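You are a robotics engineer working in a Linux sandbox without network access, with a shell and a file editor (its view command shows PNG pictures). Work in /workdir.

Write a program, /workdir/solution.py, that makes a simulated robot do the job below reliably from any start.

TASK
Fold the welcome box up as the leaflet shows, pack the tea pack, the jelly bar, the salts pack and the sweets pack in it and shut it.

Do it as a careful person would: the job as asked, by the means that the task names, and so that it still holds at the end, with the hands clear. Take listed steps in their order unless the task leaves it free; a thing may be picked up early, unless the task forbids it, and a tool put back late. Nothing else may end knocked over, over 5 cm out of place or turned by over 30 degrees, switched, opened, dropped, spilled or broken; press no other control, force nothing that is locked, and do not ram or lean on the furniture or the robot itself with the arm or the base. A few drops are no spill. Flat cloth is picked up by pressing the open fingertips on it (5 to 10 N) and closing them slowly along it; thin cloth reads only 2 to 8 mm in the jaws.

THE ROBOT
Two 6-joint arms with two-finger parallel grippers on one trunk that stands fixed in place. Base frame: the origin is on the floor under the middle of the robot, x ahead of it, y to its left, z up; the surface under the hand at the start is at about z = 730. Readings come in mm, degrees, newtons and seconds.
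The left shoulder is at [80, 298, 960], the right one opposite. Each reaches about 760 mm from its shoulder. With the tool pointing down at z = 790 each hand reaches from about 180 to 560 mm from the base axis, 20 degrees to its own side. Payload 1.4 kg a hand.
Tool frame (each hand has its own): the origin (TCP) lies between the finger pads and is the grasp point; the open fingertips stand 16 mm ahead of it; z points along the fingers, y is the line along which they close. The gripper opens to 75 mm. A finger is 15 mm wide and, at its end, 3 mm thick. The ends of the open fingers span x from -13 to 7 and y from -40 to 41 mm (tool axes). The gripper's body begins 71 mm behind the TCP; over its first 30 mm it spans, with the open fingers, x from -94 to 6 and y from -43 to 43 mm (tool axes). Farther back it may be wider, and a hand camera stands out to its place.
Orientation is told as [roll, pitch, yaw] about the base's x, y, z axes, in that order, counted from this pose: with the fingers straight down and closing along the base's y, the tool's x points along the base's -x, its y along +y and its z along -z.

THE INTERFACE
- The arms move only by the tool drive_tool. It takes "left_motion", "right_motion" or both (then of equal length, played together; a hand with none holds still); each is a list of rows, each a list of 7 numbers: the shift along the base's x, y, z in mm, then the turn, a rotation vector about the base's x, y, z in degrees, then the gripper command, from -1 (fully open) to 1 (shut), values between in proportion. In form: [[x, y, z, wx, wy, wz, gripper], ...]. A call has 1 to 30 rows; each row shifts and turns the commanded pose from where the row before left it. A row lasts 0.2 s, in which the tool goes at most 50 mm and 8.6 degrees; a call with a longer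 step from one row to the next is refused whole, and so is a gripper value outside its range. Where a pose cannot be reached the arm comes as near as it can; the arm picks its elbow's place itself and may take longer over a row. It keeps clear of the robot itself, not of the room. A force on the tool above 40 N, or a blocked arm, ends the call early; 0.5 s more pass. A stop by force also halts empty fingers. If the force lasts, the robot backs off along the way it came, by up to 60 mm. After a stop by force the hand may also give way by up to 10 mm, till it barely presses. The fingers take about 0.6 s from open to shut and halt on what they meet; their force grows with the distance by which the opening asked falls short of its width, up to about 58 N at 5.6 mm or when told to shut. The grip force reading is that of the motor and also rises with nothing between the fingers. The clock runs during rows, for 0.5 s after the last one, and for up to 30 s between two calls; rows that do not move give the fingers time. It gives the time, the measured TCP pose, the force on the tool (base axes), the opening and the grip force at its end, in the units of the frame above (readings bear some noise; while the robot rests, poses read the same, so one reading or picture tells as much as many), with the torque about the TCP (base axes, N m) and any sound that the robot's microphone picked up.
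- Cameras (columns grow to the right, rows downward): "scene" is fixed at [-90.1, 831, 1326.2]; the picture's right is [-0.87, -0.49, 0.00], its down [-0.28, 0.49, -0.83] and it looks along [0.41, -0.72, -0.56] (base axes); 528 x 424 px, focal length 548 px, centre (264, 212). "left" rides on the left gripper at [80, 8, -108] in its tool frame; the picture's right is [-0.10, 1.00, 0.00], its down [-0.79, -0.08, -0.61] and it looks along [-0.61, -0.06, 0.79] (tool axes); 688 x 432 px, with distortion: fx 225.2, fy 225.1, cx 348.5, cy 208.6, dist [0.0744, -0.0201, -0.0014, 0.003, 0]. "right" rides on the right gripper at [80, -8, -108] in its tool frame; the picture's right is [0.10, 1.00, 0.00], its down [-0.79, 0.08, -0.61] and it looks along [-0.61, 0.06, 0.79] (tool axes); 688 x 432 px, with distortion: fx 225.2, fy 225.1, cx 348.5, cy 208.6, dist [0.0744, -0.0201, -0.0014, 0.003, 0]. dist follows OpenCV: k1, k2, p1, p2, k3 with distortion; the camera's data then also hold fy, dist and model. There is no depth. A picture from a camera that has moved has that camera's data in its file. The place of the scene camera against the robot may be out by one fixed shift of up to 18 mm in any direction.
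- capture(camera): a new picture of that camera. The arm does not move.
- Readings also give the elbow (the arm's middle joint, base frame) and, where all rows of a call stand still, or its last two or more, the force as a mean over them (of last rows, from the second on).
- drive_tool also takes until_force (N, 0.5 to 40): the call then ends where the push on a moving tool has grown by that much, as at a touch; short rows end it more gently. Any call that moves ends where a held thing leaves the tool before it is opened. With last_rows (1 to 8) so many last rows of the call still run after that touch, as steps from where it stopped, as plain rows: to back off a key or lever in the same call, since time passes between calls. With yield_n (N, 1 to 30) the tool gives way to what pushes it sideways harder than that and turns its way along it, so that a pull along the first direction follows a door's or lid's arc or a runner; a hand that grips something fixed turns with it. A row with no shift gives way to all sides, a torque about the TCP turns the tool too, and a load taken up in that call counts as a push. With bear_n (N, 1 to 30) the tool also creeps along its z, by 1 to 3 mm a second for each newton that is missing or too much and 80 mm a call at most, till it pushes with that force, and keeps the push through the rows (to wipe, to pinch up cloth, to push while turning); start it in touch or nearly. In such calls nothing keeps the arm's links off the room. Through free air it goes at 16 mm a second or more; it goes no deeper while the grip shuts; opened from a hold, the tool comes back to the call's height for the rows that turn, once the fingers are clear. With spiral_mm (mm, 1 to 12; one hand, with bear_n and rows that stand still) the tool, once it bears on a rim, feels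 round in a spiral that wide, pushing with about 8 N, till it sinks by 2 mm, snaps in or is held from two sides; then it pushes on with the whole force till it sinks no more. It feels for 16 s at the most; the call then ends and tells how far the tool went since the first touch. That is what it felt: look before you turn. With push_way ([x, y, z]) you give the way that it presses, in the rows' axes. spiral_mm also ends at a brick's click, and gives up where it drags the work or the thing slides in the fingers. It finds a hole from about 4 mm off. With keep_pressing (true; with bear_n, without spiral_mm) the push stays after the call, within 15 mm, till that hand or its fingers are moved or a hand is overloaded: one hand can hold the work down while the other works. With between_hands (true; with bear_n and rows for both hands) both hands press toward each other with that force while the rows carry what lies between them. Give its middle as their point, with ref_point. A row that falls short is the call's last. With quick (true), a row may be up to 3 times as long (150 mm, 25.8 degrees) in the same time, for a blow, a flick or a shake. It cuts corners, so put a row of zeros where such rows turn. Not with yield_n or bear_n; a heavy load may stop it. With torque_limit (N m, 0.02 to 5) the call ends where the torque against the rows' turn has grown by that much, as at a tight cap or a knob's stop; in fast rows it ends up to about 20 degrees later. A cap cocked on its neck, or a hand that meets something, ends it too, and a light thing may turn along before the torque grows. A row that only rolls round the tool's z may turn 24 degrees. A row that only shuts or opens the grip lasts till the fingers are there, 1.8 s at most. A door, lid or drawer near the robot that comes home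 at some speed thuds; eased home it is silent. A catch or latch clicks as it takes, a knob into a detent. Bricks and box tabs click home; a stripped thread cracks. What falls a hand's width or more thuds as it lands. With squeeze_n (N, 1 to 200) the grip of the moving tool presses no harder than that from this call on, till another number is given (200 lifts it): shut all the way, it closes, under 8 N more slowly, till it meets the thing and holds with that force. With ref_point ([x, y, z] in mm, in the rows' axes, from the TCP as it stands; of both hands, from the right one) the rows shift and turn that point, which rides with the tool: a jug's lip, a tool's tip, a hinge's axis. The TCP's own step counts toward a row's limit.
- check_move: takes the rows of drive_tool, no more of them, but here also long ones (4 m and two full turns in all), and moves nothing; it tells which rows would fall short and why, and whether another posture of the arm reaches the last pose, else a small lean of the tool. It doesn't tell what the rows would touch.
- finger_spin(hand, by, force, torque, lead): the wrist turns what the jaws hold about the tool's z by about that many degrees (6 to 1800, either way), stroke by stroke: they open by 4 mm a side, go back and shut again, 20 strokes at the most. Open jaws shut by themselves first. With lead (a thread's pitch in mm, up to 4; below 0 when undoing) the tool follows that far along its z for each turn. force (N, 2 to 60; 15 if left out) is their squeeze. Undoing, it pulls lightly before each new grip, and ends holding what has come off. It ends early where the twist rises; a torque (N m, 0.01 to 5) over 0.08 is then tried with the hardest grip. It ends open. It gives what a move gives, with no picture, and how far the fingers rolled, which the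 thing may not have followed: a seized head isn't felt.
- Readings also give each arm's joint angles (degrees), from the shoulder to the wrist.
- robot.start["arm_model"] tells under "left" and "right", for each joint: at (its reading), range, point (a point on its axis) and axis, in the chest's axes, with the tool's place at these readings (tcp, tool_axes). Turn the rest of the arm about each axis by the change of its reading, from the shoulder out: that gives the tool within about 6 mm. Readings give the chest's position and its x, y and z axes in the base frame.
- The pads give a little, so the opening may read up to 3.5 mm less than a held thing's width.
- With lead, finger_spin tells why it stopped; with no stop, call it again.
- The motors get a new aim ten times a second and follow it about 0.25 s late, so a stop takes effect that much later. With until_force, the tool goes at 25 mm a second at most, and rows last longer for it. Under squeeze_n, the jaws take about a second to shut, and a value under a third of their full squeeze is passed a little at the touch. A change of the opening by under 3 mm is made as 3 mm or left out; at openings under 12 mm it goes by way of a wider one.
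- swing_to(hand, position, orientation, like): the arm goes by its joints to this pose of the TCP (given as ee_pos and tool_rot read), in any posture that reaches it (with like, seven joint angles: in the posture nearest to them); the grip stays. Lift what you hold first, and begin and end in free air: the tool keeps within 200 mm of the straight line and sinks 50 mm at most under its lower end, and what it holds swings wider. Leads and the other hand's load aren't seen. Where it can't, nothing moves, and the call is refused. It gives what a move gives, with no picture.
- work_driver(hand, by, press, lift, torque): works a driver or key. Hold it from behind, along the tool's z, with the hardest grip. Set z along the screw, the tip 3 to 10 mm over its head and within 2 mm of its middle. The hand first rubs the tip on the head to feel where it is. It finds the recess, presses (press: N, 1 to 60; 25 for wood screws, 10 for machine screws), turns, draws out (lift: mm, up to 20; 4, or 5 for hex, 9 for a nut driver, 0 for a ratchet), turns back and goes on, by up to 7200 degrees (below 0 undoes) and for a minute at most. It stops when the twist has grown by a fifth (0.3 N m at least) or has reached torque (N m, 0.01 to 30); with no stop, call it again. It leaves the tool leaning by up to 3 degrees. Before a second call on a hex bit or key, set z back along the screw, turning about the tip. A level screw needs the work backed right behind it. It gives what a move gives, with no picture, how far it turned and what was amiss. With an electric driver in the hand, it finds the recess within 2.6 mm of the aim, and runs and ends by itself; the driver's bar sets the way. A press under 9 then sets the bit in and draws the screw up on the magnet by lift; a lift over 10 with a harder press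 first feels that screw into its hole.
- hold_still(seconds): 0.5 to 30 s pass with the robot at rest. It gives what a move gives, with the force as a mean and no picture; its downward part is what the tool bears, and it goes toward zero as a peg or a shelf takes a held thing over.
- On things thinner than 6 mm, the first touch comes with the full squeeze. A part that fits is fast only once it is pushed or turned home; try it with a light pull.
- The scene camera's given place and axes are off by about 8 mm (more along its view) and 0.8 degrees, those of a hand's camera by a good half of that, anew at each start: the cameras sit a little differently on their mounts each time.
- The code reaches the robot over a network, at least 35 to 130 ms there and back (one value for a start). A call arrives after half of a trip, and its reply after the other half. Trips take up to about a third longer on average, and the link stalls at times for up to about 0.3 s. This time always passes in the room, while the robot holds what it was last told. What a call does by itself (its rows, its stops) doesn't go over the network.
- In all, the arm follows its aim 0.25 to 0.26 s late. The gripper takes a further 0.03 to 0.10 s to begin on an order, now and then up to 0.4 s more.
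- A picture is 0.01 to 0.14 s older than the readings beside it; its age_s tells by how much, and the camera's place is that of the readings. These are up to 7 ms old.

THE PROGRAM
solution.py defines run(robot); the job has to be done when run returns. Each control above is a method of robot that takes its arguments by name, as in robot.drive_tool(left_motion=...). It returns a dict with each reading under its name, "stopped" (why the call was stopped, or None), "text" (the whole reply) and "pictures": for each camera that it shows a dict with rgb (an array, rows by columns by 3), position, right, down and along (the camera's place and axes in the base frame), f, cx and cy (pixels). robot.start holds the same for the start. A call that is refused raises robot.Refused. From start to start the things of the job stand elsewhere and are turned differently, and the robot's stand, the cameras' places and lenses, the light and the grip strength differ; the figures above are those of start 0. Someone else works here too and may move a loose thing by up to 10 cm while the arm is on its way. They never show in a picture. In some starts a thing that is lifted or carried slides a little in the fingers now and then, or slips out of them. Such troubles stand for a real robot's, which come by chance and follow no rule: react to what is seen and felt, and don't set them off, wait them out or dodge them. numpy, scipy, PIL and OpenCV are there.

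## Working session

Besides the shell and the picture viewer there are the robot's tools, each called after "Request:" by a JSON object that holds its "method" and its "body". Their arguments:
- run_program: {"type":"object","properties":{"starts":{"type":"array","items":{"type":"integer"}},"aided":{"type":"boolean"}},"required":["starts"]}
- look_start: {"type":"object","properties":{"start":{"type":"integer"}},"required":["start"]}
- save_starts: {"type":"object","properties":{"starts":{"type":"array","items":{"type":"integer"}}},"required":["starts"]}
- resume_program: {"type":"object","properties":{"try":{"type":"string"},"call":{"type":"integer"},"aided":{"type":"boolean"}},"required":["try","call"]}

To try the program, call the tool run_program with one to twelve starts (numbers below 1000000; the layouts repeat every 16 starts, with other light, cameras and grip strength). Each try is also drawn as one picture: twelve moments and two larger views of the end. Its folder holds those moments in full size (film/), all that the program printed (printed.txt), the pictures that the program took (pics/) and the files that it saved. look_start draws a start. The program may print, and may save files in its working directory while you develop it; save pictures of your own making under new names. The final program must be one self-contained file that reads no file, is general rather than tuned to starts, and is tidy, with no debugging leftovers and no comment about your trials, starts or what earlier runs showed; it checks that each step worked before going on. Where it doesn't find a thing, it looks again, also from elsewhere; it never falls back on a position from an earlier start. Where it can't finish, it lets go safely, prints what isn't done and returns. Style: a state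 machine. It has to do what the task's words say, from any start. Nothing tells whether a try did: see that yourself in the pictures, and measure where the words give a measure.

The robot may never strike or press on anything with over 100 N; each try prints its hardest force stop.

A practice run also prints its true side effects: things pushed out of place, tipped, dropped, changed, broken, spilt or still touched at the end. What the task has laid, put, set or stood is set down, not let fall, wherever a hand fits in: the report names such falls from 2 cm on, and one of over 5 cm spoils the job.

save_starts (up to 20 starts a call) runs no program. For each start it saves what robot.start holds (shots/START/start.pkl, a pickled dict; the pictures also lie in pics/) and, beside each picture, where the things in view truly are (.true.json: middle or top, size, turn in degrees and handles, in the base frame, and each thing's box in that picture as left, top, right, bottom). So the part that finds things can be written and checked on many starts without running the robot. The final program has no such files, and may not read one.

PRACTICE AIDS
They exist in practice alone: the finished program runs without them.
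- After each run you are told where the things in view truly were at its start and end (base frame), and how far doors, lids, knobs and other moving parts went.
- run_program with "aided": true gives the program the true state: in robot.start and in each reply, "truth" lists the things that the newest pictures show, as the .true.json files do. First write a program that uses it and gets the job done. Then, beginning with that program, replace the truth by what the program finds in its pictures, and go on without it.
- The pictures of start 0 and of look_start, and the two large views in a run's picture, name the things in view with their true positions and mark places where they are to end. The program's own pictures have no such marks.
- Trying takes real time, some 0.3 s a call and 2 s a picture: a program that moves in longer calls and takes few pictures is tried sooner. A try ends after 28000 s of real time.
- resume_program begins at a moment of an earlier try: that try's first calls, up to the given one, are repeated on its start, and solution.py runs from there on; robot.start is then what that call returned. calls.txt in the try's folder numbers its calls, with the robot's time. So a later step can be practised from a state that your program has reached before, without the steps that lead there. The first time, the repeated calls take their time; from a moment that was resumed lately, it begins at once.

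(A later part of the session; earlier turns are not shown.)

Request:
{"method": "run_program", "body": {"starts": [1,3,4,7,9,10], "aided": true}}

```text
start 1: the program ran to its end; ended at 799 s after 513 calls; force stops 1, the hardest at 40 N; side effects: none; picture: runs/089_start1/film.png
truly, at the start (base frame, mm): welcome box middle [313.0, 71.0, 731.0], turned -112.0 degrees; tea pack middle [283.0, 348.0, 738.0], turned 120.0 degrees; welcome box inside top [317.0, 70.0, 732.0], turned -112.0 degrees; jelly bar middle [399.0, 442.0, 738.0], turned -157.0 degrees; salts pack middle [315.0, -234.0, 738.0], turned -178.0 degrees; sweets pack middle [516.0, -223.0, 738.0], turned 165.0 degrees; welcome box right wall top middle [257.0, -71.0, 731.0], turned to 0.0 degrees (shut 90.0, open 0.0); welcome box right inner wall middle [246.0, -99.0, 731.0], turned to 0.0 degrees (shut 90.0, open 0.0); welcome box right outer wall middle [269.0, -42.0, 731.0], turned to -0.0 degrees (shut 90.0, open 0.0); welcome box left front ear middle [278.0, 209.0, 731.0], turned to -0.0 degrees (shut 90.0, open 0.0); welcome box right back ear middle [348.0, -67.0, 731.0], turned to 0.0 degrees (shut 90.0, open 0.0); welcome box left outer wall middle [358.0, 185.0, 731.0], turned to -0.0 degrees (shut 90.0, open 0.0); welcome box front wall middle [235.0, 102.0, 731.0], turned to 0.0 degrees (shut 90.0, open 0.0); welcome box right front ear middle [194.0, -6.0, 731.0], turned to -0.0 degrees (shut 90.0, open 0.0); welcome box left wall top middle [369.0, 213.0, 731.0], turned to 0.0 degrees (shut 90.0, open 0.0); welcome box left inner wall middle [380.0, 241.0, 731.0], turned to 0.0 degrees (shut 90.0, open 0.0)
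truly, at the end (base frame, mm): welcome box left outer wall middle [386.0, 98.0, 760.0], turned to 89.5 degrees (shut 90.0, open 0.0); welcome box left wall top middle [386.0, 96.0, 788.0], turned to 88.4 degrees (shut 90.0, open 0.0); welcome box right outer wall middle [366.0, -88.0, 760.0], turned to 89.5 degrees (shut 90.0, open 0.0); welcome box right wall top middle [367.0, -86.0, 788.0], turned to 85.1 degrees (shut 90.0, open 0.0); welcome box left inner wall middle [386.0, 93.0, 760.0], turned to 91.4 degrees (shut 90.0, open 0.0); welcome box right inner wall middle [367.0, -83.0, 760.0], turned to 94.1 degrees (shut 90.0, open 0.0); welcome box front wall middle [320.0, 11.0, 759.0], turned to 89.1 degrees (shut 90.0, open 0.0); welcome box lid middle [376.0, 5.0, 786.0], turned to 90.9 degrees (shut 90.0, open 0.0); welcome box leaflet middle [699.0, 199.0, 863.0], turned -71.0 degrees
truly, parts that move: welcome box right wall top turns from 90 (shut) to 0 (open) degrees: 0 at the start, -0.3 to 90.5 on the way, 85.1 at the end; welcome box right inner wall turns from 90 (shut) to 0 (open) degrees: 0 at the start, 0 to 102.3 on the way, 94.1 at the end; welcome box right outer wall turns from 90 (shut) to 0 (open) degrees: -0 at the start, -0.4 to 90.5 on the way, 89.5 at the end; welcome box left front ear turns from 90 (shut) to 0 (open) degrees: -0 at the start, -4.4 to 151.8 on the way, 89.5 at the end; welcome box right back ear turns from 90 (shut) to 0 (open) degrees: 0 at the start, -4.6 to 145.7 on the way, 89.5 at the end; welcome box left outer wall turns from 90 (shut) to 0 (open) degrees: -0 at the start, -0 to 90.5 on the way, 89.5 at the end; welcome box front wall turns from 90 (shut) to 0 (open) degrees: 0 at the start, -1.1 to 141.5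 on the way, 89.1 at the end; welcome box right front ear turns from 90 (shut) to 0 (open) degrees: -0 at the start, -7.5 to 145.4 on the way, 89.5 at the end

start 3: the program ran to its end; ended at 939 s after 600 calls; force stops 2, the hardest at 40 N; side effects: none; picture: runs/089_start3/film.png
truly, at the start (base frame, mm): welcome box middle [357.0, 155.0, 731.0], turned -121.0 degrees; tea pack middle [338.0, 512.0, 738.0], turned 96.0 degrees; welcome box inside top [360.0, 153.0, 732.0], turned -121.0 degrees; jelly bar middle [486.0, 358.0, 740.0], turned -106.0 degrees; salts pack middle [529.0, -125.0, 738.0], turned -167.0 degrees; sweets pack middle [302.0, -233.0, 738.0], turned 163.0 degrees; welcome box right inner wall middle [263.0, -2.0, 731.0], turned to 0.0 degrees (shut 90.0, open 0.0); welcome box right wall top middle [278.0, 24.0, 731.0], turned to 0.0 degrees (shut 90.0, open 0.0); welcome box right outer wall middle [294.0, 50.0, 731.0], turned to -0.0 degrees (shut 90.0, open 0.0); welcome box right back ear middle [369.0, 13.0, 731.0], turned to 0.0 degrees (shut 90.0, open 0.0); welcome box left front ear middle [345.0, 297.0, 731.0], turned to -0.0 degrees (shut 90.0, open 0.0); welcome box right front ear middle [226.0, 98.0, 731.0], turned to -0.0 degrees (shut 90.0, open 0.0); welcome box left outer wall middle [419.0, 260.0, 731.0], turned to -0.0 degrees (shut 90.0, open 0.0); welcome box left wall top middle [435.0, 286.0, 731.0], turned to -0.0 degrees (shut 90.0, open 0.0); welcome box front wall middle [284.0, 198.0, 731.0], turned to 0.0 degrees (shut 90.0, open 0.0); welcome box left inner wall middle [450.0, 312.0, 731.0], turned to -0.0 degrees (shut 90.0, open 0.0)
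truly, at the end (base frame, mm): welcome box left outer wall middle [382.0, 89.0, 760.0], turned to 89.5 degrees (shut 90.0, open 0.0); welcome box left wall top middle [382.0, 87.0, 788.0], turned to 88.2 degrees (shut 90.0, open 0.0); welcome box right outer wall middle [367.0, -97.0, 760.0], turned to 89.5 degrees (shut 90.0, open 0.0); welcome box right wall top middle [367.0, -95.0, 788.0], turned to 88.5 degrees (shut 90.0, open 0.0); welcome box left inner wall middle [382.0, 85.0, 760.0], turned to 91.5 degrees (shut 90.0, open 0.0); welcome box right inner wall middle [367.0, -92.0, 760.0], turned to 90.8 degrees (shut 90.0, open 0.0); welcome box right lid wing middle [367.0, -87.0, 765.0], turned to 94.0 degrees (shut 90.0, open 0.0); welcome box left lid wing middle [381.0, 79.0, 765.0], turned to 96.5 degrees (shut 90.0, open 0.0); welcome box tuck flap middle [320.0, 1.0, 758.0], turned to 88.5 degrees (shut 90.0, open 0.0); welcome box front wall middle [318.0, 1.0, 759.0], turned to 89.3 degrees (shut 90.0, open 0.0); welcome box lid middle [375.0, -4.0, 786.0], turned to 91.0 degrees (shut 90.0, open 0.0); welcome box leaflet middle [765.0, 71.0, 863.0], turned -81.0 degrees
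truly, parts that move: welcome box right inner wall turns from 90 (shut) to 0 (open) degrees: 0 at the start, 0 to 115.9 on the way, 90.8 at the end; welcome box right wall top turns from 90 (shut) to 0 (open) degrees: 0 at the start, -0.4 to 91 on the way, 88.5 at the end; welcome box right outer wall turns from 90 (shut) to 0 (open) degrees: -0 at the start, -1.7 to 90.5 on the way, 89.5 at the end; welcome box right back ear turns from 90 (shut) to 0 (open) degrees: 0 at the start, -4.1 to 144.5 on the way, 89.5 at the end; welcome box left front ear turns from 90 (shut) to 0 (open) degrees: -0 at the start, -4.8 to 147.7 on the way, 89.5 at the end; welcome box right front ear turns from 90 (shut) to 0 (open) degrees: -0 at the start, -2.7 to 145.6 on the way, 89.5 at the end; welcome box left outer wall turns from 90 (shut) to 0 (open) degrees: -0 at the start, -0 to 90.5 on the way, 89.5 at the end; welcome box left wall top turns from 90 (shut) to 0 (open) degrees: -0 at the start, -0.3 to 101.4 on the way, 88.2 at the end

start 4: the program ran to its end; ended at 341 s after 231 calls; force stops 0; side effects: none; picture: runs/089_start4/film.png
truly, at the start (base frame, mm): welcome box middle [350.0, -69.0, 731.0], turned -94.0 degrees; tea pack middle [452.0, 247.0, 738.0], turned 178.0 degrees; welcome box inside top [354.0, -69.0, 732.0], turned -94.0 degrees; jelly bar middle [391.0, 353.0, 738.0], turned 121.0 degrees; salts pack middle [450.0, -242.0, 740.0], turned 82.0 degrees; sweets pack middle [369.0, -354.0, 738.0], turned -112.0 degrees; welcome box left wall top middle [360.0, 84.0, 731.0], turned to 0.0 degrees (shut 90.0, open 0.0); welcome box left inner wall middle [362.0, 114.0, 731.0], turned to 0.0 degrees (shut 90.0, open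 0.0); welcome box left outer wall middle [358.0, 53.0, 731.0], turned to -0.0 degrees (shut 90.0, open 0.0); welcome box left front ear middle [275.0, 52.0, 731.0], turned to -0.0 degrees (shut 90.0, open 0.0); welcome box left back ear middle [440.0, 41.0, 731.0], turned to 0.0 degrees (shut 90.0, open 0.0); welcome box front wall middle [266.0, -63.0, 731.0], turned to 0.0 degrees (shut 90.0, open 0.0); welcome box right front ear middle [259.0, -178.0, 731.0], turned to -0.0 degrees (shut 90.0, open 0.0); welcome box right outer wall middle [341.0, -190.0, 731.0], turned to 0.0 degrees (shut 90.0, open 0.0); welcome box right wall top middle [339.0, -221.0, 731.0], turned to 0.0 degrees (shut 90.0, open 0.0); welcome box right inner wall middle [337.0, -251.0, 731.0], turned to 0.0 degrees (shut 90.0, open 0.0)
truly, at the end (base frame, mm): welcome box middle [360.0, 5.0, 731.0], turned -90.0 degrees; tea pack middle [465.0, 364.0, 738.0], turned -179.0 degrees; welcome box inside top [364.0, 5.0, 732.0], turned -90.0 degrees; jelly bar middle [391.0, 353.0, 738.0], turned 121.0 degrees; salts pack middle [466.0, -318.0, 738.0], turned 3.0 degrees; sweets pack middle [369.0, -354.0, 738.0], turned -112.0 degrees; welcome box right inner wall middle [360.0, -178.0, 731.0], turned to 0.0 degrees (shut 90.0, open 0.0); welcome box left inner wall middle [361.0, 189.0, 731.0], turned to 0.1 degrees (shut 90.0, open 0.0); welcome box right wall top middle [360.0, -147.0, 731.0], turned to -0.0 degrees (shut 90.0, open 0.0); welcome box right front ear middle [303.0, -110.0, 758.0], turned to 8.7 degrees (shut 90.0, open 0.0); welcome box left wall top middle [361.0, 158.0, 731.0], turned to -0.1 degrees (shut 90.0, open 0.0); welcome box left front ear middle [300.0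, 121.0, 757.0], turned to -1.3 degrees (shut 90.0, open 0.0); welcome box right outer wall middle [360.0, -117.0, 731.0], turned to 0.0 degrees (shut 90.0, open 0.0); welcome box left outer wall middle [361.0, 127.0, 731.0], turned to 0.0 degrees (shut 90.0, open 0.0); welcome box left lid wing middle [457.0, 111.0, 837.0], turned to 0.1 degrees (shut 90.0, open 0.0); welcome box right lid wing middle [462.0, -100.0, 835.0], turned to -15.9 degrees (shut 90.0, open 0.0)
truly, parts that move: welcome box left wall top turns from 90 (shut) to 0 (open) degrees: 0 at the start, -0.2 to 2 on the way, -0.1 at the end; welcome box left inner wall turns from 90 (shut) to 0 (open) degrees: 0 at the start, 0 to 1.2 on the way, 0.1 at the end; welcome box left outer wall turns from 90 (shut) to 0 (open) degrees: -0 at the start, -0.2 to 0.7 on the way, 0 at the end; welcome box left front ear turns from 90 (shut) to 0 (open) degrees: -0 at the start, -4 to 1.4 on the way, -1.3 at the end; welcome box left back ear turns from 90 (shut) to 0 (open) degrees: 0 at the start, -0.5 to 0 on the way, -0.4 at the end; welcome box front wall turns from 90 (shut) to 0 (open) degrees: 0 at the start, 0 to 141.6 on the way, 81.2 at the end; welcome box right front ear turns from 90 (shut) to 0 (open) degrees: -0 at the start, -2.4 to 38 on the way, 8.7 at the end; welcome box right outer wall turns from 90 (shut) to 0 (open) degrees: 0 at the start, -2.8 to 2.7 on the way, 0 at the end

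start 7: the program ran to its end; ended at 318 s after 221 calls; force stops 0; side effects: none; picture: runs/089_start7/film.png
truly, at the start (base frame, mm): welcome box middle [502.0, 32.0, 731.0], turned 141.0 degrees; tea pack middle [462.0, 402.0, 738.0], turned 25.0 degrees; welcome box inside top [500.0, 29.0, 732.0], turned 141.0 degrees; jelly bar middle [400.0, 323.0, 738.0], turned -5.0 degrees; salts pack middle [472.0, -335.0, 738.0], turned 140.0 degrees; sweets pack middle [268.0, -239.0, 738.0], turned 69.0 degrees; welcome box right inner wall middle [359.0, 146.0, 731.0], turned to 0.0 degrees (shut 90.0, open 0.0); welcome box right lid wing middle [314.0, -34.0, 731.0], turned to 0.0 degrees (shut 90.0, open 0.0); welcome box right wall top middle [383.0, 127.0, 731.0], turned to 0.0 degrees (shut 90.0, open 0.0); welcome box tuck flap middle [348.0, -162.0, 731.0], turned to -0.0 degrees (shut 90.0, open 0.0); welcome box lid middle [398.0, -99.0, 731.0], turned to -0.0 degrees (shut 90.0, open 0.0); welcome box right outer wall middle [407.0, 108.0, 731.0], turned to -0.0 degrees (shut 90.0, open 0.0); welcome box right front ear middle [464.0, 169.0, 731.0], turned to -0.0 degrees (shut 90.0, open 0.0); welcome box right back ear middle [360.0, 39.0, 731.0], turned to 0.0 degrees (shut 90.0, open 0.0); welcome box back wall middle [450.0, -34.0, 731.0], turned to -0.0 degrees (shut 90.0, open 0.0); welcome box left lid wing middle [480.0, -167.0, 731.0], turned to 0.0 degrees (shut 90.0, open 0.0)
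truly, at the end (base frame, mm): welcome box middle [396.0, -6.0, 731.0], turned -91.0 degrees; tea pack middle [462.0, 402.0, 738.0], turned 25.0 degrees; welcome box inside top [400.0, -6.0, 732.0], turned -91.0 degrees; jelly bar middle [400.0, 323.0, 738.0], turned -5.0 degrees; salts pack middle [472.0, -335.0, 738.0], turned 140.0 degrees; sweets pack middle [351.0, -376.0, 738.0], turned -2.0 degrees; welcome box left inner wall middle [401.0, 177.0, 731.0], turned to 0.1 degrees (shut 90.0, open 0.0); welcome box right inner wall middle [392.0, -189.0, 731.0], turned to 0.0 degrees (shut 90.0, open 0.0); welcome box left wall top middle [400.0, 147.0, 731.0], turned to -0.1 degrees (shut 90.0, open 0.0); welcome box right wall top middle [393.0, -159.0, 731.0], turned to -0.1 degrees (shut 90.0, open 0.0); welcome box left outer wall middle [400.0, 116.0, 731.0], turned to 0.1 degrees (shut 90.0, open 0.0); welcome box right outer wall middle [393.0, -128.0, 731.0], turned to 0.0 degrees (shut 90.0, open 0.0); welcome box left front ear middle [317.0, 112.0, 731.0], turned to 0.2 degrees (shut 90.0, open 0.0); welcome box right front ear middle [311.0, -119.0, 731.0], turned to 0.1 degrees (shut 90.0, open 0.0); welcome box left back ear middle [482.0, 107.0, 731.0], turned to 0.0 degrees (shut 90.0, open 0.0); welcome box right back ear middle [476.0, -124.0, 731.0], turned to 0.0 degrees (shut 90.0, open 0.0)
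truly, parts that move: welcome box right inner wall turns from 90 (shut) to 0 (open) degrees: 0 at the start, 0 to 0.3 on the way, 0 at the end; welcome box right lid wing turns from 90 (shut) to 0 (open) degrees: 0 at the start, 0 to 0.3 on the way, 0.3 at the end; welcome box right wall top turns from 90 (shut) to 0 (open) degrees: 0 at the start, -0.2 to 0 on the way, -0.1 at the end; welcome box tuck flap turns from 90 (shut) to 0 (open) degrees: -0 at the start, -0 to -0 on the way, 0 at the end; welcome box lid turns from 90 (shut) to 0 (open) degrees: -0 at the start, -0 to -0 on the way, 0 at the end; welcome box right outer wall turns from 90 (shut) to 0 (open) degrees: -0 at the start, -0.1 to 0.2 on the way, 0 at the end; welcome box right front ear turns from 90 (shut) to 0 (open) degrees: -0 at the start, -0.1 to 0.2 on the way, 0.1 at the end; welcome box right back ear turns from 90 (shut) to 0 (open) degrees: 0 at the start, 0 to 3 on the way, 0 at the end

start 9: the program ran to its end; ended at 772 s after 482 calls; force stops 0; side effects: none; picture: runs/089_start9/film.png
truly, at the start (base frame, mm): welcome box middle [414.0, -52.0, 731.0], turned -158.0 degrees; tea pack middle [493.0, 212.0, 738.0], turned -30.0 degrees; welcome box inside top [416.0, -56.0, 732.0], turned -158.0 degrees; jelly bar middle [542.0, 336.0, 738.0], turned -168.0 degrees; salts pack middle [564.0, -346.0, 738.0], turned -145.0 degrees; sweets pack middle [313.0, -341.0, 738.0], turned -123.0 degrees; welcome box right lid wing middle [381.0, -250.0, 731.0], turned to 0.0 degrees (shut 90.0, open 0.0); welcome box right back ear middle [339.0, -173.0, 731.0], turned to 0.0 degrees (shut 90.0, open 0.0); welcome box tuck flap middle [509.0, -282.0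, 731.0], turned to -0.0 degrees (shut 90.0, open 0.0); welcome box right inner wall middle [245.0, -122.0, 731.0], turned to -0.0 degrees (shut 90.0, open 0.0); welcome box lid middle [478.0, -207.0, 731.0], turned to -0.0 degrees (shut 90.0, open 0.0)
truly, at the end (base frame, mm): welcome box left outer wall middle [382.0, 94.0, 760.0], turned to 89.5 degrees (shut 90.0, open 0.0); welcome box left wall top middle [382.0, 92.0, 788.0], turned to 89.9 degrees (shut 90.0, open 0.0); welcome box right outer wall middle [367.0, -93.0, 760.0], turned to 89.5 degrees (shut 90.0, open 0.0); welcome box left inner wall middle [381.0, 89.0, 760.0], turned to 89.8 degrees (shut 90.0, open 0.0); welcome box right wall top middle [367.0, -90.0, 788.0], turned to 89.0 degrees (shut 90.0, open 0.0); welcome box left lid wing middle [380.0, 84.0, 765.0], turned to 93.0 degrees (shut 90.0, open 0.0); welcome box right inner wall middle [367.0, -88.0, 760.0], turned to 90.7 degrees (shut 90.0, open 0.0); welcome box right lid wing middle [367.0, -82.0, 765.0], turned to 94.5 degrees (shut 90.0, open 0.0); welcome box tuck flap middle [320.0, 5.0, 758.0], turned to 88.2 degrees (shut 90.0, open 0.0); welcome box front wall middle [318.0, 5.0, 759.0], turned to 89.3 degrees (shut 90.0, open 0.0); welcome box lid middle [375.0, 1.0, 786.0], turned to 91.3 degrees (shut 90.0, open 0.0)
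truly, parts that move: welcome box right lid wing turns from 90 (shut) to 0 (open) degrees: 0 at the start, -32.6 to 167.5 on the way, 94.5 at the end; welcome box right back ear turns from 90 (shut) to 0 (open) degrees: 0 at the start, -3.5 to 143 on the way, 89.5 at the end; welcome box tuck flap turns from 90 (shut) to 0 (open) degrees: -0 at the start, -0 to 127.2 on the way, 88.2 at the end; welcome box right inner wall turns from 90 (shut) to 0 (open) degrees: -0 at the start, -0.1 to 107 on the way, 90.7 at the end; welcome box lid turns from 90 (shut) to 0 (open) degrees: -0 at the start, -4.2 to 91.3 on the way, 91.3 at the end; welcome box back wall turns from 90 (shut) to 0 (open) degrees: -0 at the start, -0.1 to 142 on the way, 90.8 at the end; welcome box right outer wall turns from 90 (shut) to 0 (open) degrees: -0 at the start, -2 to 90.4 on the way, 89.5 at the end; welcome box left front ear turns from 90 (shut) to 0 (open) degrees: -0 at the start, -4 to 151.8 on the way, 89.5 at the end

start 10: the program ran to its end; ended at 814 s after 496 calls; force stops 1, the hardest at 40 N; side effects: none; picture: runs/089_start10/film.png
truly, at the start (base frame, mm): welcome box middle [368.0, 86.0, 731.0], turned -69.0 degrees; tea pack middle [548.0, 254.0, 740.0], turned 82.0 degrees; welcome box inside top [372.0, 87.0, 732.0], turned -69.0 degrees; jelly bar middle [429.0, 415.0, 738.0], turned -15.0 degrees; salts pack middle [515.0, -172.0, 738.0], turned -79.0 degrees; sweets pack middle [362.0, -226.0, 738.0], turned 6.0 degrees; welcome box right front ear middle [332.0, -52.0, 731.0], turned to -0.0 degrees (shut 90.0, open 0.0); welcome box left wall top middle [313.0, 228.0, 731.0], turned to -0.0 degrees (shut 90.0, open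 0.0); welcome box left inner wall middle [303.0, 257.0, 731.0], turned to -0.0 degrees (shut 90.0, open 0.0); welcome box left outer wall middle [324.0, 200.0, 731.0], turned to 0.0 degrees (shut 90.0, open 0.0); welcome box front wall middle [290.0, 56.0, 731.0], turned to 0.0 degrees (shut 90.0, open 0.0); welcome box left back ear middle [404.0, 223.0, 731.0], turned to 0.0 degrees (shut 90.0, open 0.0); welcome box left front ear middle [249.0, 164.0, 731.0], turned to -0.0 degrees (shut 90.0, open 0.0); welcome box right outer wall middle [412.0, -28.0, 731.0], turned to -0.0 degrees (shut 90.0, open 0.0); welcome box right wall top middle [423.0, -57.0, 731.0], turned to -0.0 degrees (shut 90.0, open 0.0); welcome box right inner wall middle [434.0, -85.0, 731.0], turned to -0.0 degrees (shut 90.0, open 0.0)
truly, at the end (base frame, mm): welcome box right outer wall middle [371.0, -84.0, 760.0], turned to 89.5 degrees (shut 90.0, open 0.0); welcome box left wall top middle [399.0, 98.0, 788.0], turned to 88.6 degrees (shut 90.0, open 0.0); welcome box left outer wall middle [399.0, 101.0, 760.0], turned to 89.5 degrees (shut 90.0, open 0.0); welcome box right wall top middle [371.0, -82.0, 788.0], turned to 87.5 degrees (shut 90.0, open 0.0); welcome box right inner wall middle [372.0, -79.0, 760.0], turned to 91.8 degrees (shut 90.0, open 0.0); welcome box left inner wall middle [398.0, 96.0, 760.0], turned to 91.2 degrees (shut 90.0, open 0.0); welcome box left lid wing middle [397.0, 91.0, 765.0], turned to 94.8 degrees (shut 90.0, open 0.0); welcome box front wall middle [329.0, 17.0, 759.0], turned to 89.3 degrees (shut 90.0, open 0.0); welcome box lid middle [385.0, 8.0, 786.0], turned to 91.2 degrees (shut 90.0, open 0.0); welcome box back wall middle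 [440.0, 0.0, 760.0], turned to 91.0 degrees (shut 90.0, open 0.0); welcome box leaflet middle [802.0, 115.0, 863.0], turned -73.0 degrees
truly, parts that move: welcome box right front ear turns from 90 (shut) to 0 (open) degrees: -0 at the start, -2.7 to 142 on the way, 89.5 at the end; welcome box left wall top turns from 90 (shut) to 0 (open) degrees: -0 at the start, -0.2 to 101.3 on the way, 88.6 at the end; welcome box left inner wall turns from 90 (shut) to 0 (open) degrees: -0 at the start, -0 to 108.5 on the way, 91.2 at the end; welcome box left outer wall turns from 90 (shut) to 0 (open) degrees: 0 at the start, 0 to 90.5 on the way, 89.5 at the end; welcome box front wall turns from 90 (shut) to 0 (open) degrees: 0 at the start, 0 to 141.4 on the way, 89.3 at the end; welcome box left back ear turns from 90 (shut) to 0 (open) degrees: 0 at the start, -6.1 to 142.8 on the way, 89.5 at the end; welcome box left front ear turns from 90 (shut) to 0 (open) degrees: -0 at the start, -1.3 to 152.3 on the way, 89.5 at the end; welcome box right outer wall turns from 90 (shut) to 0 (open) degrees: -0 at the start, -3.4 to 90.6 on the way, 89.5 at the end
```

```bash
cd /workdir; for s in 4 7; do echo "== $s"; grep -E '^[^ =]|LOST' runs/089_start$s/out.txt | cut -c1-190; done; cat w/s.sh w/g.sh w/f.sh
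```

```text
== 4
# SURVEY 0-6 t=7 B(350 -69 0)-4 
While clearing the packs from around the blank: the pack isn't in the fingers
# CLEAR 6-16 t=24 B(350 -69 0)-4 
# SURVEY 16-22 t=31 B(350 -69 0)-4 
# CLEAR 22-33 t=47 B(350 -69 0)-4 
!! 41 set_aside:102 stopped in row 8 (right hand): the held thing left the tool; the comma (1 1 0) (0 1 0) 
While clearing the packs from around the blank: the pack isn't in the fingers
# CLEAR 33-46 t=66 B(350 -69 0)-4 
# SURVEY 46-52 t=73 B(350 -69 0)-4 
# CLEAR 52-63 t=89 B(350 -69 0)-4 
# ALIGN 63-77 t=104 B(315 -10 0)2 
# ALIGN 77-91 t=120 B(303 0 0)4 
!! 102 align:215  (1 3 1) (1 1 0) row 12 (row 12: the arm would meet the robot's body; short by 2.0 mm and 4.0 degrees)
While sliding the blank into reach: a pose was out of reach
# ALIGN 91-106 t=138 B(303 0 0)4 
# SURVEY 106-112 t=144 B(303 0 0)4 
# ALIGN 112-122 t=157 B(303 0 0)4 
# BACK_WALL 122-152 t=215 B(386 35 0)18 RLW=-16
!! 180 lift_by_ear:63 stopped in row 3 (right hand): the held thing left the tool; the comma (0 0 0) (0 0 0) 
# FRONT_WALL 152-194 t=279 B(400 16 0)0 RFE=17 RLW=-16
# FRONT_WALL 194-210 t=312 B(368 2 0)-6 RBE=8 RFE=9 RLW=-16
!! 223 slide:86  (5 0 9) (1 0 0) row 1 (row 1: the arm would meet the robot's body; short by 11.0 mm and 0.0 degrees)
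While folding in the ears: a pose was out of reach
# EARS 210-231 t=341 B(360 5 0)0 RFE=9 RLW=-16
== 7
# SURVEY 0-6 t=7 B(502 32 0)-129 
# CLEAR 6-17 t=25 B(502 32 0)-129 
# ALIGN 17-31 t=40 B(393 -1 0)-128 
# ALIGN 31-45 t=58 B(389 -2 0)-86 
# ALIGN 45-59 t=74 B(382 0 0)-41 
# ALIGN 59-73 t=91 B(407 -5 0)-13 
# ALIGN 73-87 t=104 B(392 -6 0)-2 
# ALIGN 87-97 t=115 B(392 -6 0)-2 
While folding up the back wall: the finger doesn't catch the edge
# BACK_WALL 97-128 t=168 B(393 -3 0)-1 
While folding up the back wall: the finger doesn't catch the edge
# BACK_WALL 128-159 t=218 B(394 -2 0)0 
While folding up the back wall: the finger doesn't catch the edge
# BACK_WALL 159-190 t=268 B(396 -4 0)-1 
While folding up the back wall: the finger doesn't catch the edge
# BACK_WALL 190-221 t=318 B(396 -6 0)-1 
#!/bin/bash
# s.sh run [regex] [cols]: summary lines of each start
for f in $(ls -v /workdir/runs/$1*/out.txt); do echo "== $(basename $(dirname $f))"; grep -E "${2:-^[^ =]}" $f | cut -c1-${3:-170}; done; date +%H:%M
#!/bin/bash
# g.sh run_start regex strip [tail] [head]
grep -E "$2" /workdir/runs/$1*/out.txt | grep -v ' look ' | sed -E "s/ (${3:-XX})=-?[0-9]+//g; s/ +$//; s/^ +//; s/ ([a-z_]{6})[a-z_]*:[0-9]*/ \1/; s/ e\([^)]*\)/$([ -n "$E" ] && echo '&')/g; s/ B\([^)]*\)-?[0-9]*/$([ -n "$B" ] && echo '&')/" | tail -n +${4:-1} | head -${5:-30} | cut -c1-130
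#!/bin/bash
# f.sh run a b [cols] [strip]: log lines of calls a..b, at most 45
awk -v a=$2 -v b=$3 '/^  spot/ && on {print} /^(  |!! |= )[0-9]/ {n=($1=="!!"||$1=="=")?$2:$1; on=(n>=a && n<=b); if(on) print}' /workdir/runs/$1*/out.txt | sed -E "s/ ($5)=-?[0-9]+//g; s/ +$//; s/^  //; s/ ([a-z_]{6})[a-z_]*:/ \1:/; s/ e\([^)]*\)/$([ -n "$E" ] && echo '&')/g" | cut -c1-${4:-150} | head -${N:-45}; echo
```

```bash
cd /workdir; cat src/f_hold.py src/g_walls.py
```

```text
# ----------------------------------------------------------------------------- holding and dragging the carton

HOME = vec(364, 0, 0)
BASE_SPOTS = both_halves([(-10, 47)])
SIDE_SPOTS = both_halves([(-10, 185), (10, 180), (-10, 170)])
FLAT_SPOTS = SIDE_SPOTS + both_halves([(0, 120), (-85, 105), (-88, 45), (0, 70), (85, 110), (170, 60), (245, 40)])


def parked(hands, side, width=60):
    return hands.at(side, (-35, 240, 130), attitude(0, 5), width)


def beside(hands, side, width=0):
    return hands.at(side, (-28, 185, 135), attitude(-80, 12), width)


def park(hands, *sides):
    hands.move({side: parked(hands, side) for side in sides})


def hold_down(hands, side, spot=(-15, 28), force=15, ahead=0, out=8, drift=0):
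    """Press on the base with the shut fingers."""
    def pose(z, push=(0, 0, 0)):
        return hands.at(side, (*spot, z), attitude(-90, 25, ahead, out), 0, push=push)

    hands.move({side: [beside(hands, side), pose(110)]})
    hands.look(side)
    hands.move({side: pose(25)}, speed=130)
    hands.move({side: [pose(0), pose(CARD, (0, drift, -force))]}, speed=80)


def let_go(hands, side):
    goal = hands.goal[side]
    hands.move({side: [goal.shifted(), goal.shifted(105 * Z)]}, speed=120)
    hands.move({side: [beside(hands, side, 40), parked(hands, side)]})


def carry(hands, target, steps):
    """Move the believed carton step by step to target = (x, y, yaw), yielding the share of the way."""
    start = hands.belief.place[[0, 1, 3]]
    for share in np.arange(1, steps + 1) / steps:
        hands.belief.place[[0, 1, 3]] = start + (target - start) * share
        yield share


def slide(hands, target, spots, force=8):
    """Press on two of these spots of the carton, as far apart as can be, and slide it toward target = (x, y, yaw)."""
    belief, start = hands.belief, hands.belief.place[[0, 1, 3]]
    twist = wrap(target[2] - start[2])
    twist = 0 if abs(twist) > 40 and np.linalg.norm(target[:2] - start[:2]) > 45 else np.clip(twist, -50, 50)
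    end = vec(*target[:2], start[2] + twist)
    middle = (start + end) / 2

    def pose(side, place, z, hold):
        spot, yaw, pitch = hold
        frame = attitude(side * yaw + (place[2] - middle[2]) / 2, pitch, 0, side * 8)
        return Goal(vec(*place[:2], TABLE + z) + turn(place[2] * Z) @ vec(*spot, 0), frame, 0)

    def choose(side):
        outward = {spot: side * (turn(middle[2] * Z) @ vec(*spot, 0))[1] for spot in spots}
        for spot in sorted((spot for spot in spots if outward[spot] > 25), key=outward.get, reverse=True):
            for hold in ((spot, *way) for way in ((0, 22), (0, 8), (-15, 38), (-80, 20))):
                if hands.reaches(side, pose(side, start, 100, hold), *(pose(side, place, -15, hold) for place in (start, end))):
                    return hold
        raise Trouble("the carton is out of reach")

    holds = {side: choose(side) for side in SIDES}
    hands.move({side: pose(side, start, 110, holds[side]) for side in SIDES})
    for side in SIDES:
        hands.look(side)
    start = belief.place[[0, 1, 3]]
    hands.move({side: pose(side, start, 25, holds[side]) for side in SIDES})
    hands.move({side: [pose(side, start, 0, holds[side]), pose(side, start, 1, holds[side]).shifted(push=-force * Z)]
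                for side in SIDES}, speed=80)
    first_miss, paths = {side: hands.miss(side) for side in SIDES}, {side: [] for side in SIDES}
    for _ in carry(hands, end, 3):
        for side in SIDES:
            goal = pose(side, belief.place[[0, 1, 3]], 1, holds[side])
            way = goal.point - hands.goal[side].point
            paths[side].append(goal.shifted(push=force * (0.45 * way / max(np.linalg.norm(way), 5) - Z)))
    hands.move(paths, speed=80, rest=1)
    ends = {side: paths[side][-1] for side in SIDES}
    lag = {side: (first_miss[side] - hands.miss(side)) * (1, 1, 0) for side in SIDES}
    hands.move({side: ends[side].shifted(1.5 * lag[side], push=ends[side].push) for side in SIDES}, speed=80, rest=1)
    hands.move({side: [hands.here(side).shifted(), hands.here(side).shifted(110 * Z)] for side in SIDES}, speed=140)


def shove(hands, target):
    """Take the carton between both hands, by its locked side walls, and slide it to target = (x, y, yaw)."""
    def pose(side, off=0, z=24, push=0):
        return hands.at(side, (-2, BASE_Y + 3 + off, z), attitude(0, 22, 0, 35), 0, 0, -push * Y, MID)

    hands.move({side: pose(side, 70, 70) for side in SIDES})
    for side in SIDES:
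        hands.look(side)
    hands.move({side: [pose(side, 20), pose(side), pose(side, push=3)] for side in SIDES}, speed=80)
    steps = [{side: pose(side, push=3) for side in SIDES} for _ in carry(hands, target, 3)]
    hands.move({side: [step[side] for step in steps] for side in SIDES}, speed=70, spin=20, rest=1)
    hands.move({side: [pose(side), pose(side, 70, 50)] for side in SIDES}, speed=100)


# ----------------------------------------------------------------------------- front wall, back wall and ears

WALL_NAME = {FRONT: "front", BACK: "back"}
EAR_NAME = {FRONT: "front ear", BACK: "back ear"}


def at_edge(hands, side, edge, width, inward, z, pitch, lean, push=0, press=0, yaw=0, anchor=TIP):
    """The outer finger at the edge of a flat panel, pushing inward and pressing down."""
    point = vec(edge[0] + TIP[0] - anchor[0], edge[1] - inward, z)
    return hands.at(side, point, attitude(yaw, pitch, 0, lean), width, 1, (0, -push, -press), anchor)


def pry_up(hands, side, edge, width, push):
    """Lift a cut edge off the table with the heel of a finger, then slip the finger's tip under it."""
    def heel(inward, z, pitch=-6, push=0, press=0, yaw=-10):
        return at_edge(hands, side, edge, width, inward, z, pitch, 5, push, press, yaw, HEEL)

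    hands.move({side: heel(-40, 95, 5)})
    for _ in range(3):
        hands.move({side: heel(-10, 30)})
        hands.look(side)
        hands.move({side: [heel(-10, 0), heel(-8, 0, press=2), heel(1, 0, -6, push, 2)]}, speed=60, rest=1)
        hands.press_on(side, -Y, 0.5)
        hands.move({side: heel(1, 0, -6, push, 0.5)})
        hands.move({side: [heel(0, 3, -6, push), heel(0, 8, 10, push), heel(0, 10, 25, push)]}, speed=60)
        if hands.point(side)[1] > edge[1] - 18:
            tip = at_edge(hands, side, edge, width, 0, 0, 25, 8, push, 1.5, 4)
            hands.move({side: [heel(0, 10, 25, push, yaw=4), tip]}, speed=60)
        if hands.point(side)[1] > edge[1] - 20:
            return
        hands.move({side: hands.here(side).shifted(25 * Z)})
    raise Interrupted("the finger doesn't catch the edge")


def wall_axes(end, angle):
    """Directions up a wall and away from its inner face."""
    return vec(end * cosd(angle), 0, sind(angle)), vec(-end * sind(angle), 0, cosd(angle))


def on_ear(hands, side, end, wall, ear, slant, width=0, sense=1, back=0, press=0, lift=0, finger=0, spot=(30, 17)):
    """The fingers on either face of an ear, slanting from its tip toward its wall's top."""
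    up, inward = wall_axes(end, wall)
    along = Y * cosd(ear) + inward * sind(ear)
    z, x = -(cosd(slant) * along + sind(slant) * up), sense * (sind(slant) * along - cosd(slant) * up)
    point = vec(BASE_X * end, 90.5, CARD / 2) + spot[0] * up + spot[1] * along - back * z
    return hands.at(side, point, np.array([x, np.cross(z, x), z]).T, width, finger, lift * inward - press * Z, MID)


def lift_by_ear(hands, side, end, slant):
    """Pinch the ear of a flat wall and lift that wall to 42 degrees, while the other hand holds the base."""
    hold_down(hands, -side, *(((-30, 35), 17, -10, 10, 1.5) if end == BACK else ((-25, 35), 17, 0, 10)))
    edge, first_slant = (67 if end == BACK else -91, 140.5), 0 if end == BACK else 25
    pry_up(hands, side, edge, 60, 5)
    hands.move({side: [at_edge(hands, side, edge, 60, *key) for key in
                       ((3, 1, 15, 30, 3, 0.5), (15, 3, 5 + first_slant / 3, 57, 2), (27, 4, first_slant, 57, 1))]}, speed=70)

    def pose(wall, width, **more):
        return on_ear(hands, side, end, wall, 33, np.interp(wall, (0, 42), (first_slant, slant)), width, end, **more)

    hands.move({side: [pose(0, width, finger=end) for width in (45, 30, 15, 4)]}, speed=25, rest=1)
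    hands.move({side: [pose(wall, 4, lift=0.5 + wall / 13) for wall in (10, 20, 30, 42)]}, speed=60, rest=2)
    hands.move({side: [pose(42, 0, lift=3.5), pose(42, 0)]}, speed=60)
    let_go(hands, -side)
    hands.move({-side: parked(hands, -side).shifted(-side * 45 * Y)})


def pinch_ear(hands, side, end, wall, ear):
    """Pinch the ear of a wall that is part way up."""
    hands.move({side: on_ear(hands, side, end, wall, ear, 44, 50, back=70)})
    hands.look(side)
    hands.move({side: on_ear(hands, side, end, wall, ear, 44, 50)}, speed=80)
    hands.move({side: [on_ear(hands, side, end, wall, ear, 44, width) for width in (30, 15, 0)]}, rest=1)


def bend_over(hands, side, end, wall, ear, bend_place, rest_place):
    """Bend a wall by its pinched ear as far as it goes, so that it springs back to about upright."""
    def pose(wall, ear=-3, **more):
        return on_ear(hands, side, end, wall, ear, 44, **more)

    for share in carry(hands, bend_place, 3):
        hands.move({side: pose(wall + (100 - wall) * share, np.interp(share, (0, 0.7), (ear, -4)), press=1.5 * share)},
                   speed=80, spin=30)
    hands.move({side: [pose(angle, press=np.interp(angle, (90, 150), (1, 3))) for angle in (113, 126, 139, 152)]},
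               speed=80, spin=30)
    hands.wait(4)
    hands.move({side: [pose(angle) for angle in (135, 117, 100)]}, spin=35)
    hands.move({side: [pose(100 - 18 * share) for share in carry(hands, rest_place, 2)]}, speed=80, spin=30)
    hands.move({side: [pose(82, width=30), pose(82, width=30, back=60)]})
    hands.belief.expect(WALL_NAME[end], 80, 7)


def tip_up_front(hands, side):
    """Bend the flat front wall far enough for its ear to be pinched the other way round."""
    def pose(wall, **more):
        return on_ear(hands, side, FRONT, wall, 33, 37, sense=FRONT, **more)

    lift_by_ear(hands, side, FRONT, 37)
    hands.move({side: [pose(42 + 44 * share, press=1.5 * share) for share in carry(hands, vec(385, 0, 0), 3)]},
               speed=70, spin=30)
    hands.wait(3)
    hands.move({side: [pose(86 - 38 * share) for share in carry(hands, vec(408, 0, 0), 3)]}, spin=30)
    hands.move({side: [pose(48, width=30), pose(48, width=30, back=50)]})
    hands.belief.expect("front", 50, 7)
    hands.belief.expect(("front ear", side), 15, 7)


def fold_ear(hands, side, end, top=146):
    """Sweep an ear inward with the shut fingers, well past square."""
    up, inward = wall_axes(end, hands.belief.angle(WALL_NAME[end]))

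    def pose(ear, push=0, above=0, radius=38):
        along, ahead = Y * cosd(ear) + inward * sind(ear), inward * cosd(ear) - Y * sind(ear)
        point = vec(BASE_X * end, 90.5, CARD / 2 + above) + 27 * up + radius * along
        if end == BACK:
            frame = attitude(0, np.interp(ear, (0, 90), (28, 34)), 0, np.interp(ear, (20, 140), (46, 18)))
            return hands.at(side, point - (3 + 4 * abs(cosd(ear))) * ahead, frame, 0, 0, push * ahead, MID)
        frame = attitude(-90, np.interp(ear, (45, 100), (45, 40)), np.interp(ear, (0, 140), (-10, 14)))
        return hands.at(side, point - 4 * ahead, frame, 0, 0, push * ahead, HEEL)

    hands.move({side: pose(-15, 0, 45, 95)})
    hands.move({side: [pose(-20, 0, 8, 70), pose(-25, 0, 4)]}, speed=80)
    hands.move({side: [pose(ear, 0.3 + ear / 75) for ear in np.linspace(0, top, 9)]}, speed=70)
    hands.press_on(side, inward * cosd(top) - Y * sind(top))
    hands.wait(2)
    away = pose(66, 0, 35, 55).shifted(35 * side * turn(hands.belief.place[3] * Z)[:, 1])
    hands.move({side: [pose(ear) for ear in (119, 93, 66)] + [away]}, speed=100)
    hands.belief.expect((EAR_NAME[end], side), 81, 7)
```

```bash
cd /workdir; E=1 N=34 bash w/f.sh 089_start7 97 128 150; for s in 1 3 9 10; do echo "== $s"; grep -E '^[^ =]|LOST' runs/089_start$s/out.txt | sed -E 's/ [A-Z]{2,3}=-?[0-9]+//g; s/ t=[0-9]+//' | cut -c1-150 | tr '\n' ';' | sed 's/; *#/;/g'; echo; done
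```

```text
97 park:20 l(-35 240 128) e(0 0 -2) F(0 0 -1) w60.1 | r(-36 241 129) e(-1 -1 -1) F(0 0 1) w60.0 B(392 -6 0)-2
98 hold_d:28 l(-27 36 112) e(3 1 2) F(0 -1 1) B(392 -6 0)-2
99 hold_d:29 look l d (-1 2 -1) err (0 5 1)
100 hold_d:30 l(-27 36 27) e(3 1 2) F(0 0 0) B(392 -6 0)-2
101 hold_d:31 l(-36 43 -5) e(-6 8 -6) F(0 -2 14) B(391 -5 0)-2
102 pry_up:20 r(82 180 98) e(0 1 3) F(-1 -1 0) w60.0 B(391 -5 0)-2
103 pry_up:22 r(82 151 33) e(0 -1 3) F(1 0 1) w60.0 B(391 -5 0)-2
104 pry_up:23 look r d (-2 -1 0) err (2 6 1)
105 pry_up:24 r(84 136 -2) e(2 3 -2) F(-1 -4 1) w60.4 B(392 -5 0)-2
106 pry_up:26 r(84 136 -2) e(2 3 -2) F(-1 -5 1) w60.4 B(392 -5 0)-2
107 pry_up:27 r(91 107 20) e(9 33 10) F(2 1 0) w60.0 B(392 -4 0)-1
108 pry_up:33 r(70 81 43) e(-1 -1 -1) F(0 0 -1) w60.0 B(392 -4 0)-1
109 pry_up:22 r(80 150 33) e(-2 1 3) F(-2 0 0) w60.0 B(392 -4 0)-1
110 pry_up:23 look r d (0 1 1) err (2 5 1)
111 pry_up:24 r(85 135 -2) e(3 4 -2) F(0 -5 0) w60.4 B(392 -4 0)-1
112 pry_up:26 r(85 135 0) e(3 4 0) F(0 -3 0) w60.4 B(392 -4 0)-1
113 pry_up:27 r(91 112 18) e(10 28 8) F(2 -1 -1) w60.0 B(392 -4 0)-1
114 pry_up:33 r(71 85 40) e(-1 0 -1) F(0 0 0) w60.0 B(392 -4 0)-1
115 pry_up:22 r(82 149 34) e(0 2 4) F(-1 -2 -1) w60.0 B(392 -4 0)-1
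116 pry_up:23 look r d (-1 0 0) err (2 5 1)
117 pry_up:24 r(83 135 -2) e(1 4 -2) F(-1 -5 0) w60.4 B(393 -4 0)-1
118 pry_up:26 r(84 135 -2) e(2 5 -2) F(1 -4 1) w60.4 B(393 -3 0)-1
119 pry_up:27 r(90 111 18) e(8 30 8) F(0 0 0) w60.0 B(393 -3 0)-1
120 pry_up:33 r(69 84 39) e(-1 0 -1) F(0 0 0) w60.0 B(393 -3 0)-1
121 withdr:131 l(-32 42 -1) e(4 -3 4) F(-1 0 3) B(393 -3 0)-1
122 withdr:133 l(-39 80 127) e(0 2 -3) F(1 -1 0) B(393 -3 0)-1
123 withdr:131 r(68 84 40) e(0 0 1) F(0 -1 0) B(393 -3 0)-1
124 withdr:133 r(57 111 129) e(0 -1 -1) F(1 0 0) B(393 -3 0)-1
125 inspec:61 l(-35 239 129) e(0 -1 -1) F(-1 -1 0) w60.3 | r(-34 238 130) e(1 2 0) F(1 0 0) w59.3 B(393 -3 0)-1
= 126 review 0.65  err (-1 8 2) FW~-3/nan BW~-4/nan LFE~-5/0 RBE~-3/0
128 park:20 l(-33 240 129) e(2 0 -1) F(1 -1 0) w60.3 | r(-34 238 130) e(1 2 0) F(0 1 0) w59.3 B(393 -3 0)-1

== 1
# SURVEY 0-6 B(313 71 0)-22 ; CLEAR 6-17 B(313 71 0)-22 ; CLEAR 17-28 B(313 71 0)-22 ;!! 41 slide:83  (2 1 6) (-2 1 8) row 9 (row 9: the arm would meet the robot's body; short by 4.0 mm and 1.0 degrees);While sliding the blank into reach: a pose was out of reach; ALIGN 28-45 B(321 46 0)-11 ; SURVEY 45-51 B(321 46 0)-11 ;!! 64 slide:83  (3 1 5) (-2 1 8) row 4 (row 4: the arm would meet the robot's body; short by 4.0 mm and 1.0 degrees);While sliding the blank into reach: a pose was out of reach; ALIGN 51-68 B(324 38 0)-7 ; SURVEY 68-74 B(324 38 0)-7 ; ALIGN 74-88 B(329 18 0)3 ; ALIGN 88-98 B(329 18 0)3 ; BACK_WALL 98-134 B(377 16 0)28;!! 161 lift_by_ear:62 stopped in row 17 (right hand): the held thing left the tool; the comm (-1 0 1) (0 0 0) ; FRONT_WALL 134-176 B(397 26 0)4; FRONT_WALL 176-192 B(369 5 0)-3; EARS 192-214 B(369 5 0)-3; EARS 214-236 B(369 5 0)-3; SIDE_WALLS 236-257 B(369 5 0)-3; SIDE_WALLS 257-278 B(370 6 0)-3; LOCK 278-328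 B(373 6 0)-3; LOCK 328-371 B(375 9 0)-3;!! 378 pick:64 stopped in row 2 (left hand): the force on the tool passed its limit a (-1 0 0) (0 0 -1) ;While packing: stopped in row 2 (left hand): the force on the tool passed its limit at 40 N (the readings are from after the stop); the commanded pose; PACK 371-386 B(375 9 0)-3; PACK 386-400 B(375 9 0)-3; PACK 400-403 B(375 9 0)-3; PACK 403-417 B(375 9 0)-3; PACK 417-420 B(375 9 0)-3; PACK 420-434 B(375 9 0)-3; PACK 434-437 B(375 9 0)-3; PACK 437-451 B(375 9 0)-3; PACK 451-454 B(375 9 0)-3; WINGS 454-469 B(379 8 0)-4; WINGS 469-480 B(378 5 0)-3; WINGS 480-492 B(378 6 0)-4; LID 492-510 B(376 5 0)-6; LID 510-513 B(376 5 0)-6;
== 3
# SURVEY 0-9 B(357 155 0)-31 ; CLEAR 9-20 B(357 155 0)-31 ; CLEAR 20-31 B(357 155 0)-31 ; CLEAR 31-42 B(357 155 0)-31 ; ALIGN 42-56 B(360 31 0)-3 ; ALIGN 56-70 B(368 11 0)3 ; ALIGN 70-80 B(368 11 0)3 ; BACK_WALL 80-110 B(381 3 0)27; FRONT_WALL 110-150 B(409 10 0)0; FRONT_WALL 150-166 B(380 -8 0)-6; EARS 166-188 B(380 -8 0)-6; EARS 188-210 B(380 -8 0)-6; SIDE_WALLS 210-231 B(381 -7 0)-6; SIDE_WALLS 231-252 B(381 -6 0)-6;!! 310 stroke_down:153 stopped in row 1 (left hand): the force on the tool passed its limit a (0 0 0) (-1 0 1) ;While locking the side walls: stopped in row 1 (left hand): the force on the tool passed its limit at 40 N (the readings are from after the stop); the; LOCK 252-318 B(399 -9 0)-4; LOCK 318-369 B(418 -9 0)-2; LOCK 369-428 B(385 4 0)-2; PACK 428-445 B(384 8 0)-3; PACK 445-448 B(384 8 0)-3;!! 455 pick:64 stopped in row 2 (left hand): the force on the tool passed its limit a (0 0 1) (1 0 0) ;While packing: stopped in row 2 (left hand): the force on the tool passed its limit at 40 N (the readings are from after the stop); the commanded pose; PACK 448-463 B(384 8 0)-3; PACK 463-477 B(384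 8 0)-3; PACK 477-480 B(384 8 0)-3;While packing: the pack isn't in the fingers; PACK 480-494 B(384 8 0)-3; PACK 494-511 B(384 8 0)-3; PACK 511-514 B(384 8 0)-3; PACK 514-528 B(384 8 0)-3; PACK 528-531 B(384 8 0)-3; WINGS 531-546 B(390 8 0)-4; WINGS 546-557 B(389 13 0)-5; WINGS 557-569 B(395 13 0)-5; LID 569-597 B(375 -4 0)-5; LID 597-600 B(375 -4 0)-5;
== 9
# SURVEY 0-9 B(414 -52 0)-68 ; CLEAR 9-20 B(414 -52 0)-68 ; ALIGN 20-34 B(384 3 0)-67 ; ALIGN 34-48 B(393 18 0)-25 ; ALIGN 48-62 B(387 12 0)-1 ; ALIGN 62-76 B(380 10 0)3 ; ALIGN 76-86 B(380 10 0)3 ; BACK_WALL 86-116 B(368 13 0)30; FRONT_WALL 116-156 B(398 21 0)2; FRONT_WALL 156-172 B(369 11 0)-4; EARS 172-194 B(369 10 0)-4; EARS 194-216 B(369 10 0)-5; SIDE_WALLS 216-237 B(369 10 0)-5; SIDE_WALLS 237-258 B(369 11 0)-4;!! 290 roll_side:130 stopped in row 1 (right hand): the held thing left the tool; the comma (0 1 0) (-1 -1 1) ; LOCK 258-312 B(372 9 0)-4; LOCK 312-355 B(372 8 0)-3; PACK 355-369 B(373 7 0)-3; PACK 369-372 B(373 7 0)-3; PACK 372-386 B(373 6 0)-3; PACK 386-389 B(373 6 0)-3; PACK 389-403 B(373 6 0)-3; PACK 403-406 B(373 6 0)-3; PACK 406-420 B(373 6 0)-3; PACK 420-423 B(373 6 0)-3; WINGS 423-438 B(377 4 0)-3; WINGS 438-449 B(374 0 0)-2; WINGS 449-461 B(374 1 0)-2; LID 461-479 B(374 1 0)-5; LID 479-482 B(374 1 0)-5;
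== 10
# SURVEY 0-6 B(368 86 0)21 ; CLEAR 6-17 B(369 86 0)21 ;While clearing the packs from around the blank: the pack isn't in the fingers; CLEAR 17-27 B(369 86 0)21 ; SURVEY 27-33 B(369 86 0)21 ; CLEAR 33-44 B(369 86 0)21 ; CLEAR 44-55 B(369 86 0)21 ; ALIGN 55-69 B(372 20 0)10 ; ALIGN 69-79 B(372 20 0)10 ; BACK_WALL 79-109 B(375 4 0)31;!! 137 lift_by_ear:63 stopped in row 4 (right hand): the held thing left the tool; the comma (0 -1 0) (0 0 1) ; FRONT_WALL 109-151 B(416 15 0)-3; FRONT_WALL 151-167 B(378 4 0)-5;!! 173 hold_down:31 stopped in row 4 (left hand): the force on the tool passed its limit a (0 -1 -1) (0 0 -1) ;While folding in the ears: stopped in row 4 (left hand): the force on the tool passed its limit at 40 N (the readings are from after the stop); the co; EARS 167-181 B(378 4 0)-5; EARS 181-203 B(378 3 0)-5; EARS 203-225 B(378 3 0)-5; SIDE_WALLS 225-246 B(378 4 0)-5; SIDE_WALLS 246-267 B(379 5 0)-5; LOCK 267-321 B(378 5 0)-4; LOCK 321-369 B(378 5 0)-4; PACK 369-383 B(379 5 0)-4; PACK 383-386 B(379 5 0)-4; PACK 386-400 B(379 5 0)-4; PACK 400-403 B(379 5 0)-4; PACK 403-417 B(379 5 0)-4; PACK 417-420 B(379 5 0)-4; PACK 420-434 B(379 5 0)-4; PACK 434-437 B(379 5 0)-4; WINGS 437-452 B(385 7 0)-4; WINGS 452-463 B(384 6 0)-7; WINGS 463-475 B(384 7 0)-7; LID 475-493 B(385 8 0)-9; LID 493-496 B(385 8 0)-9;
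```

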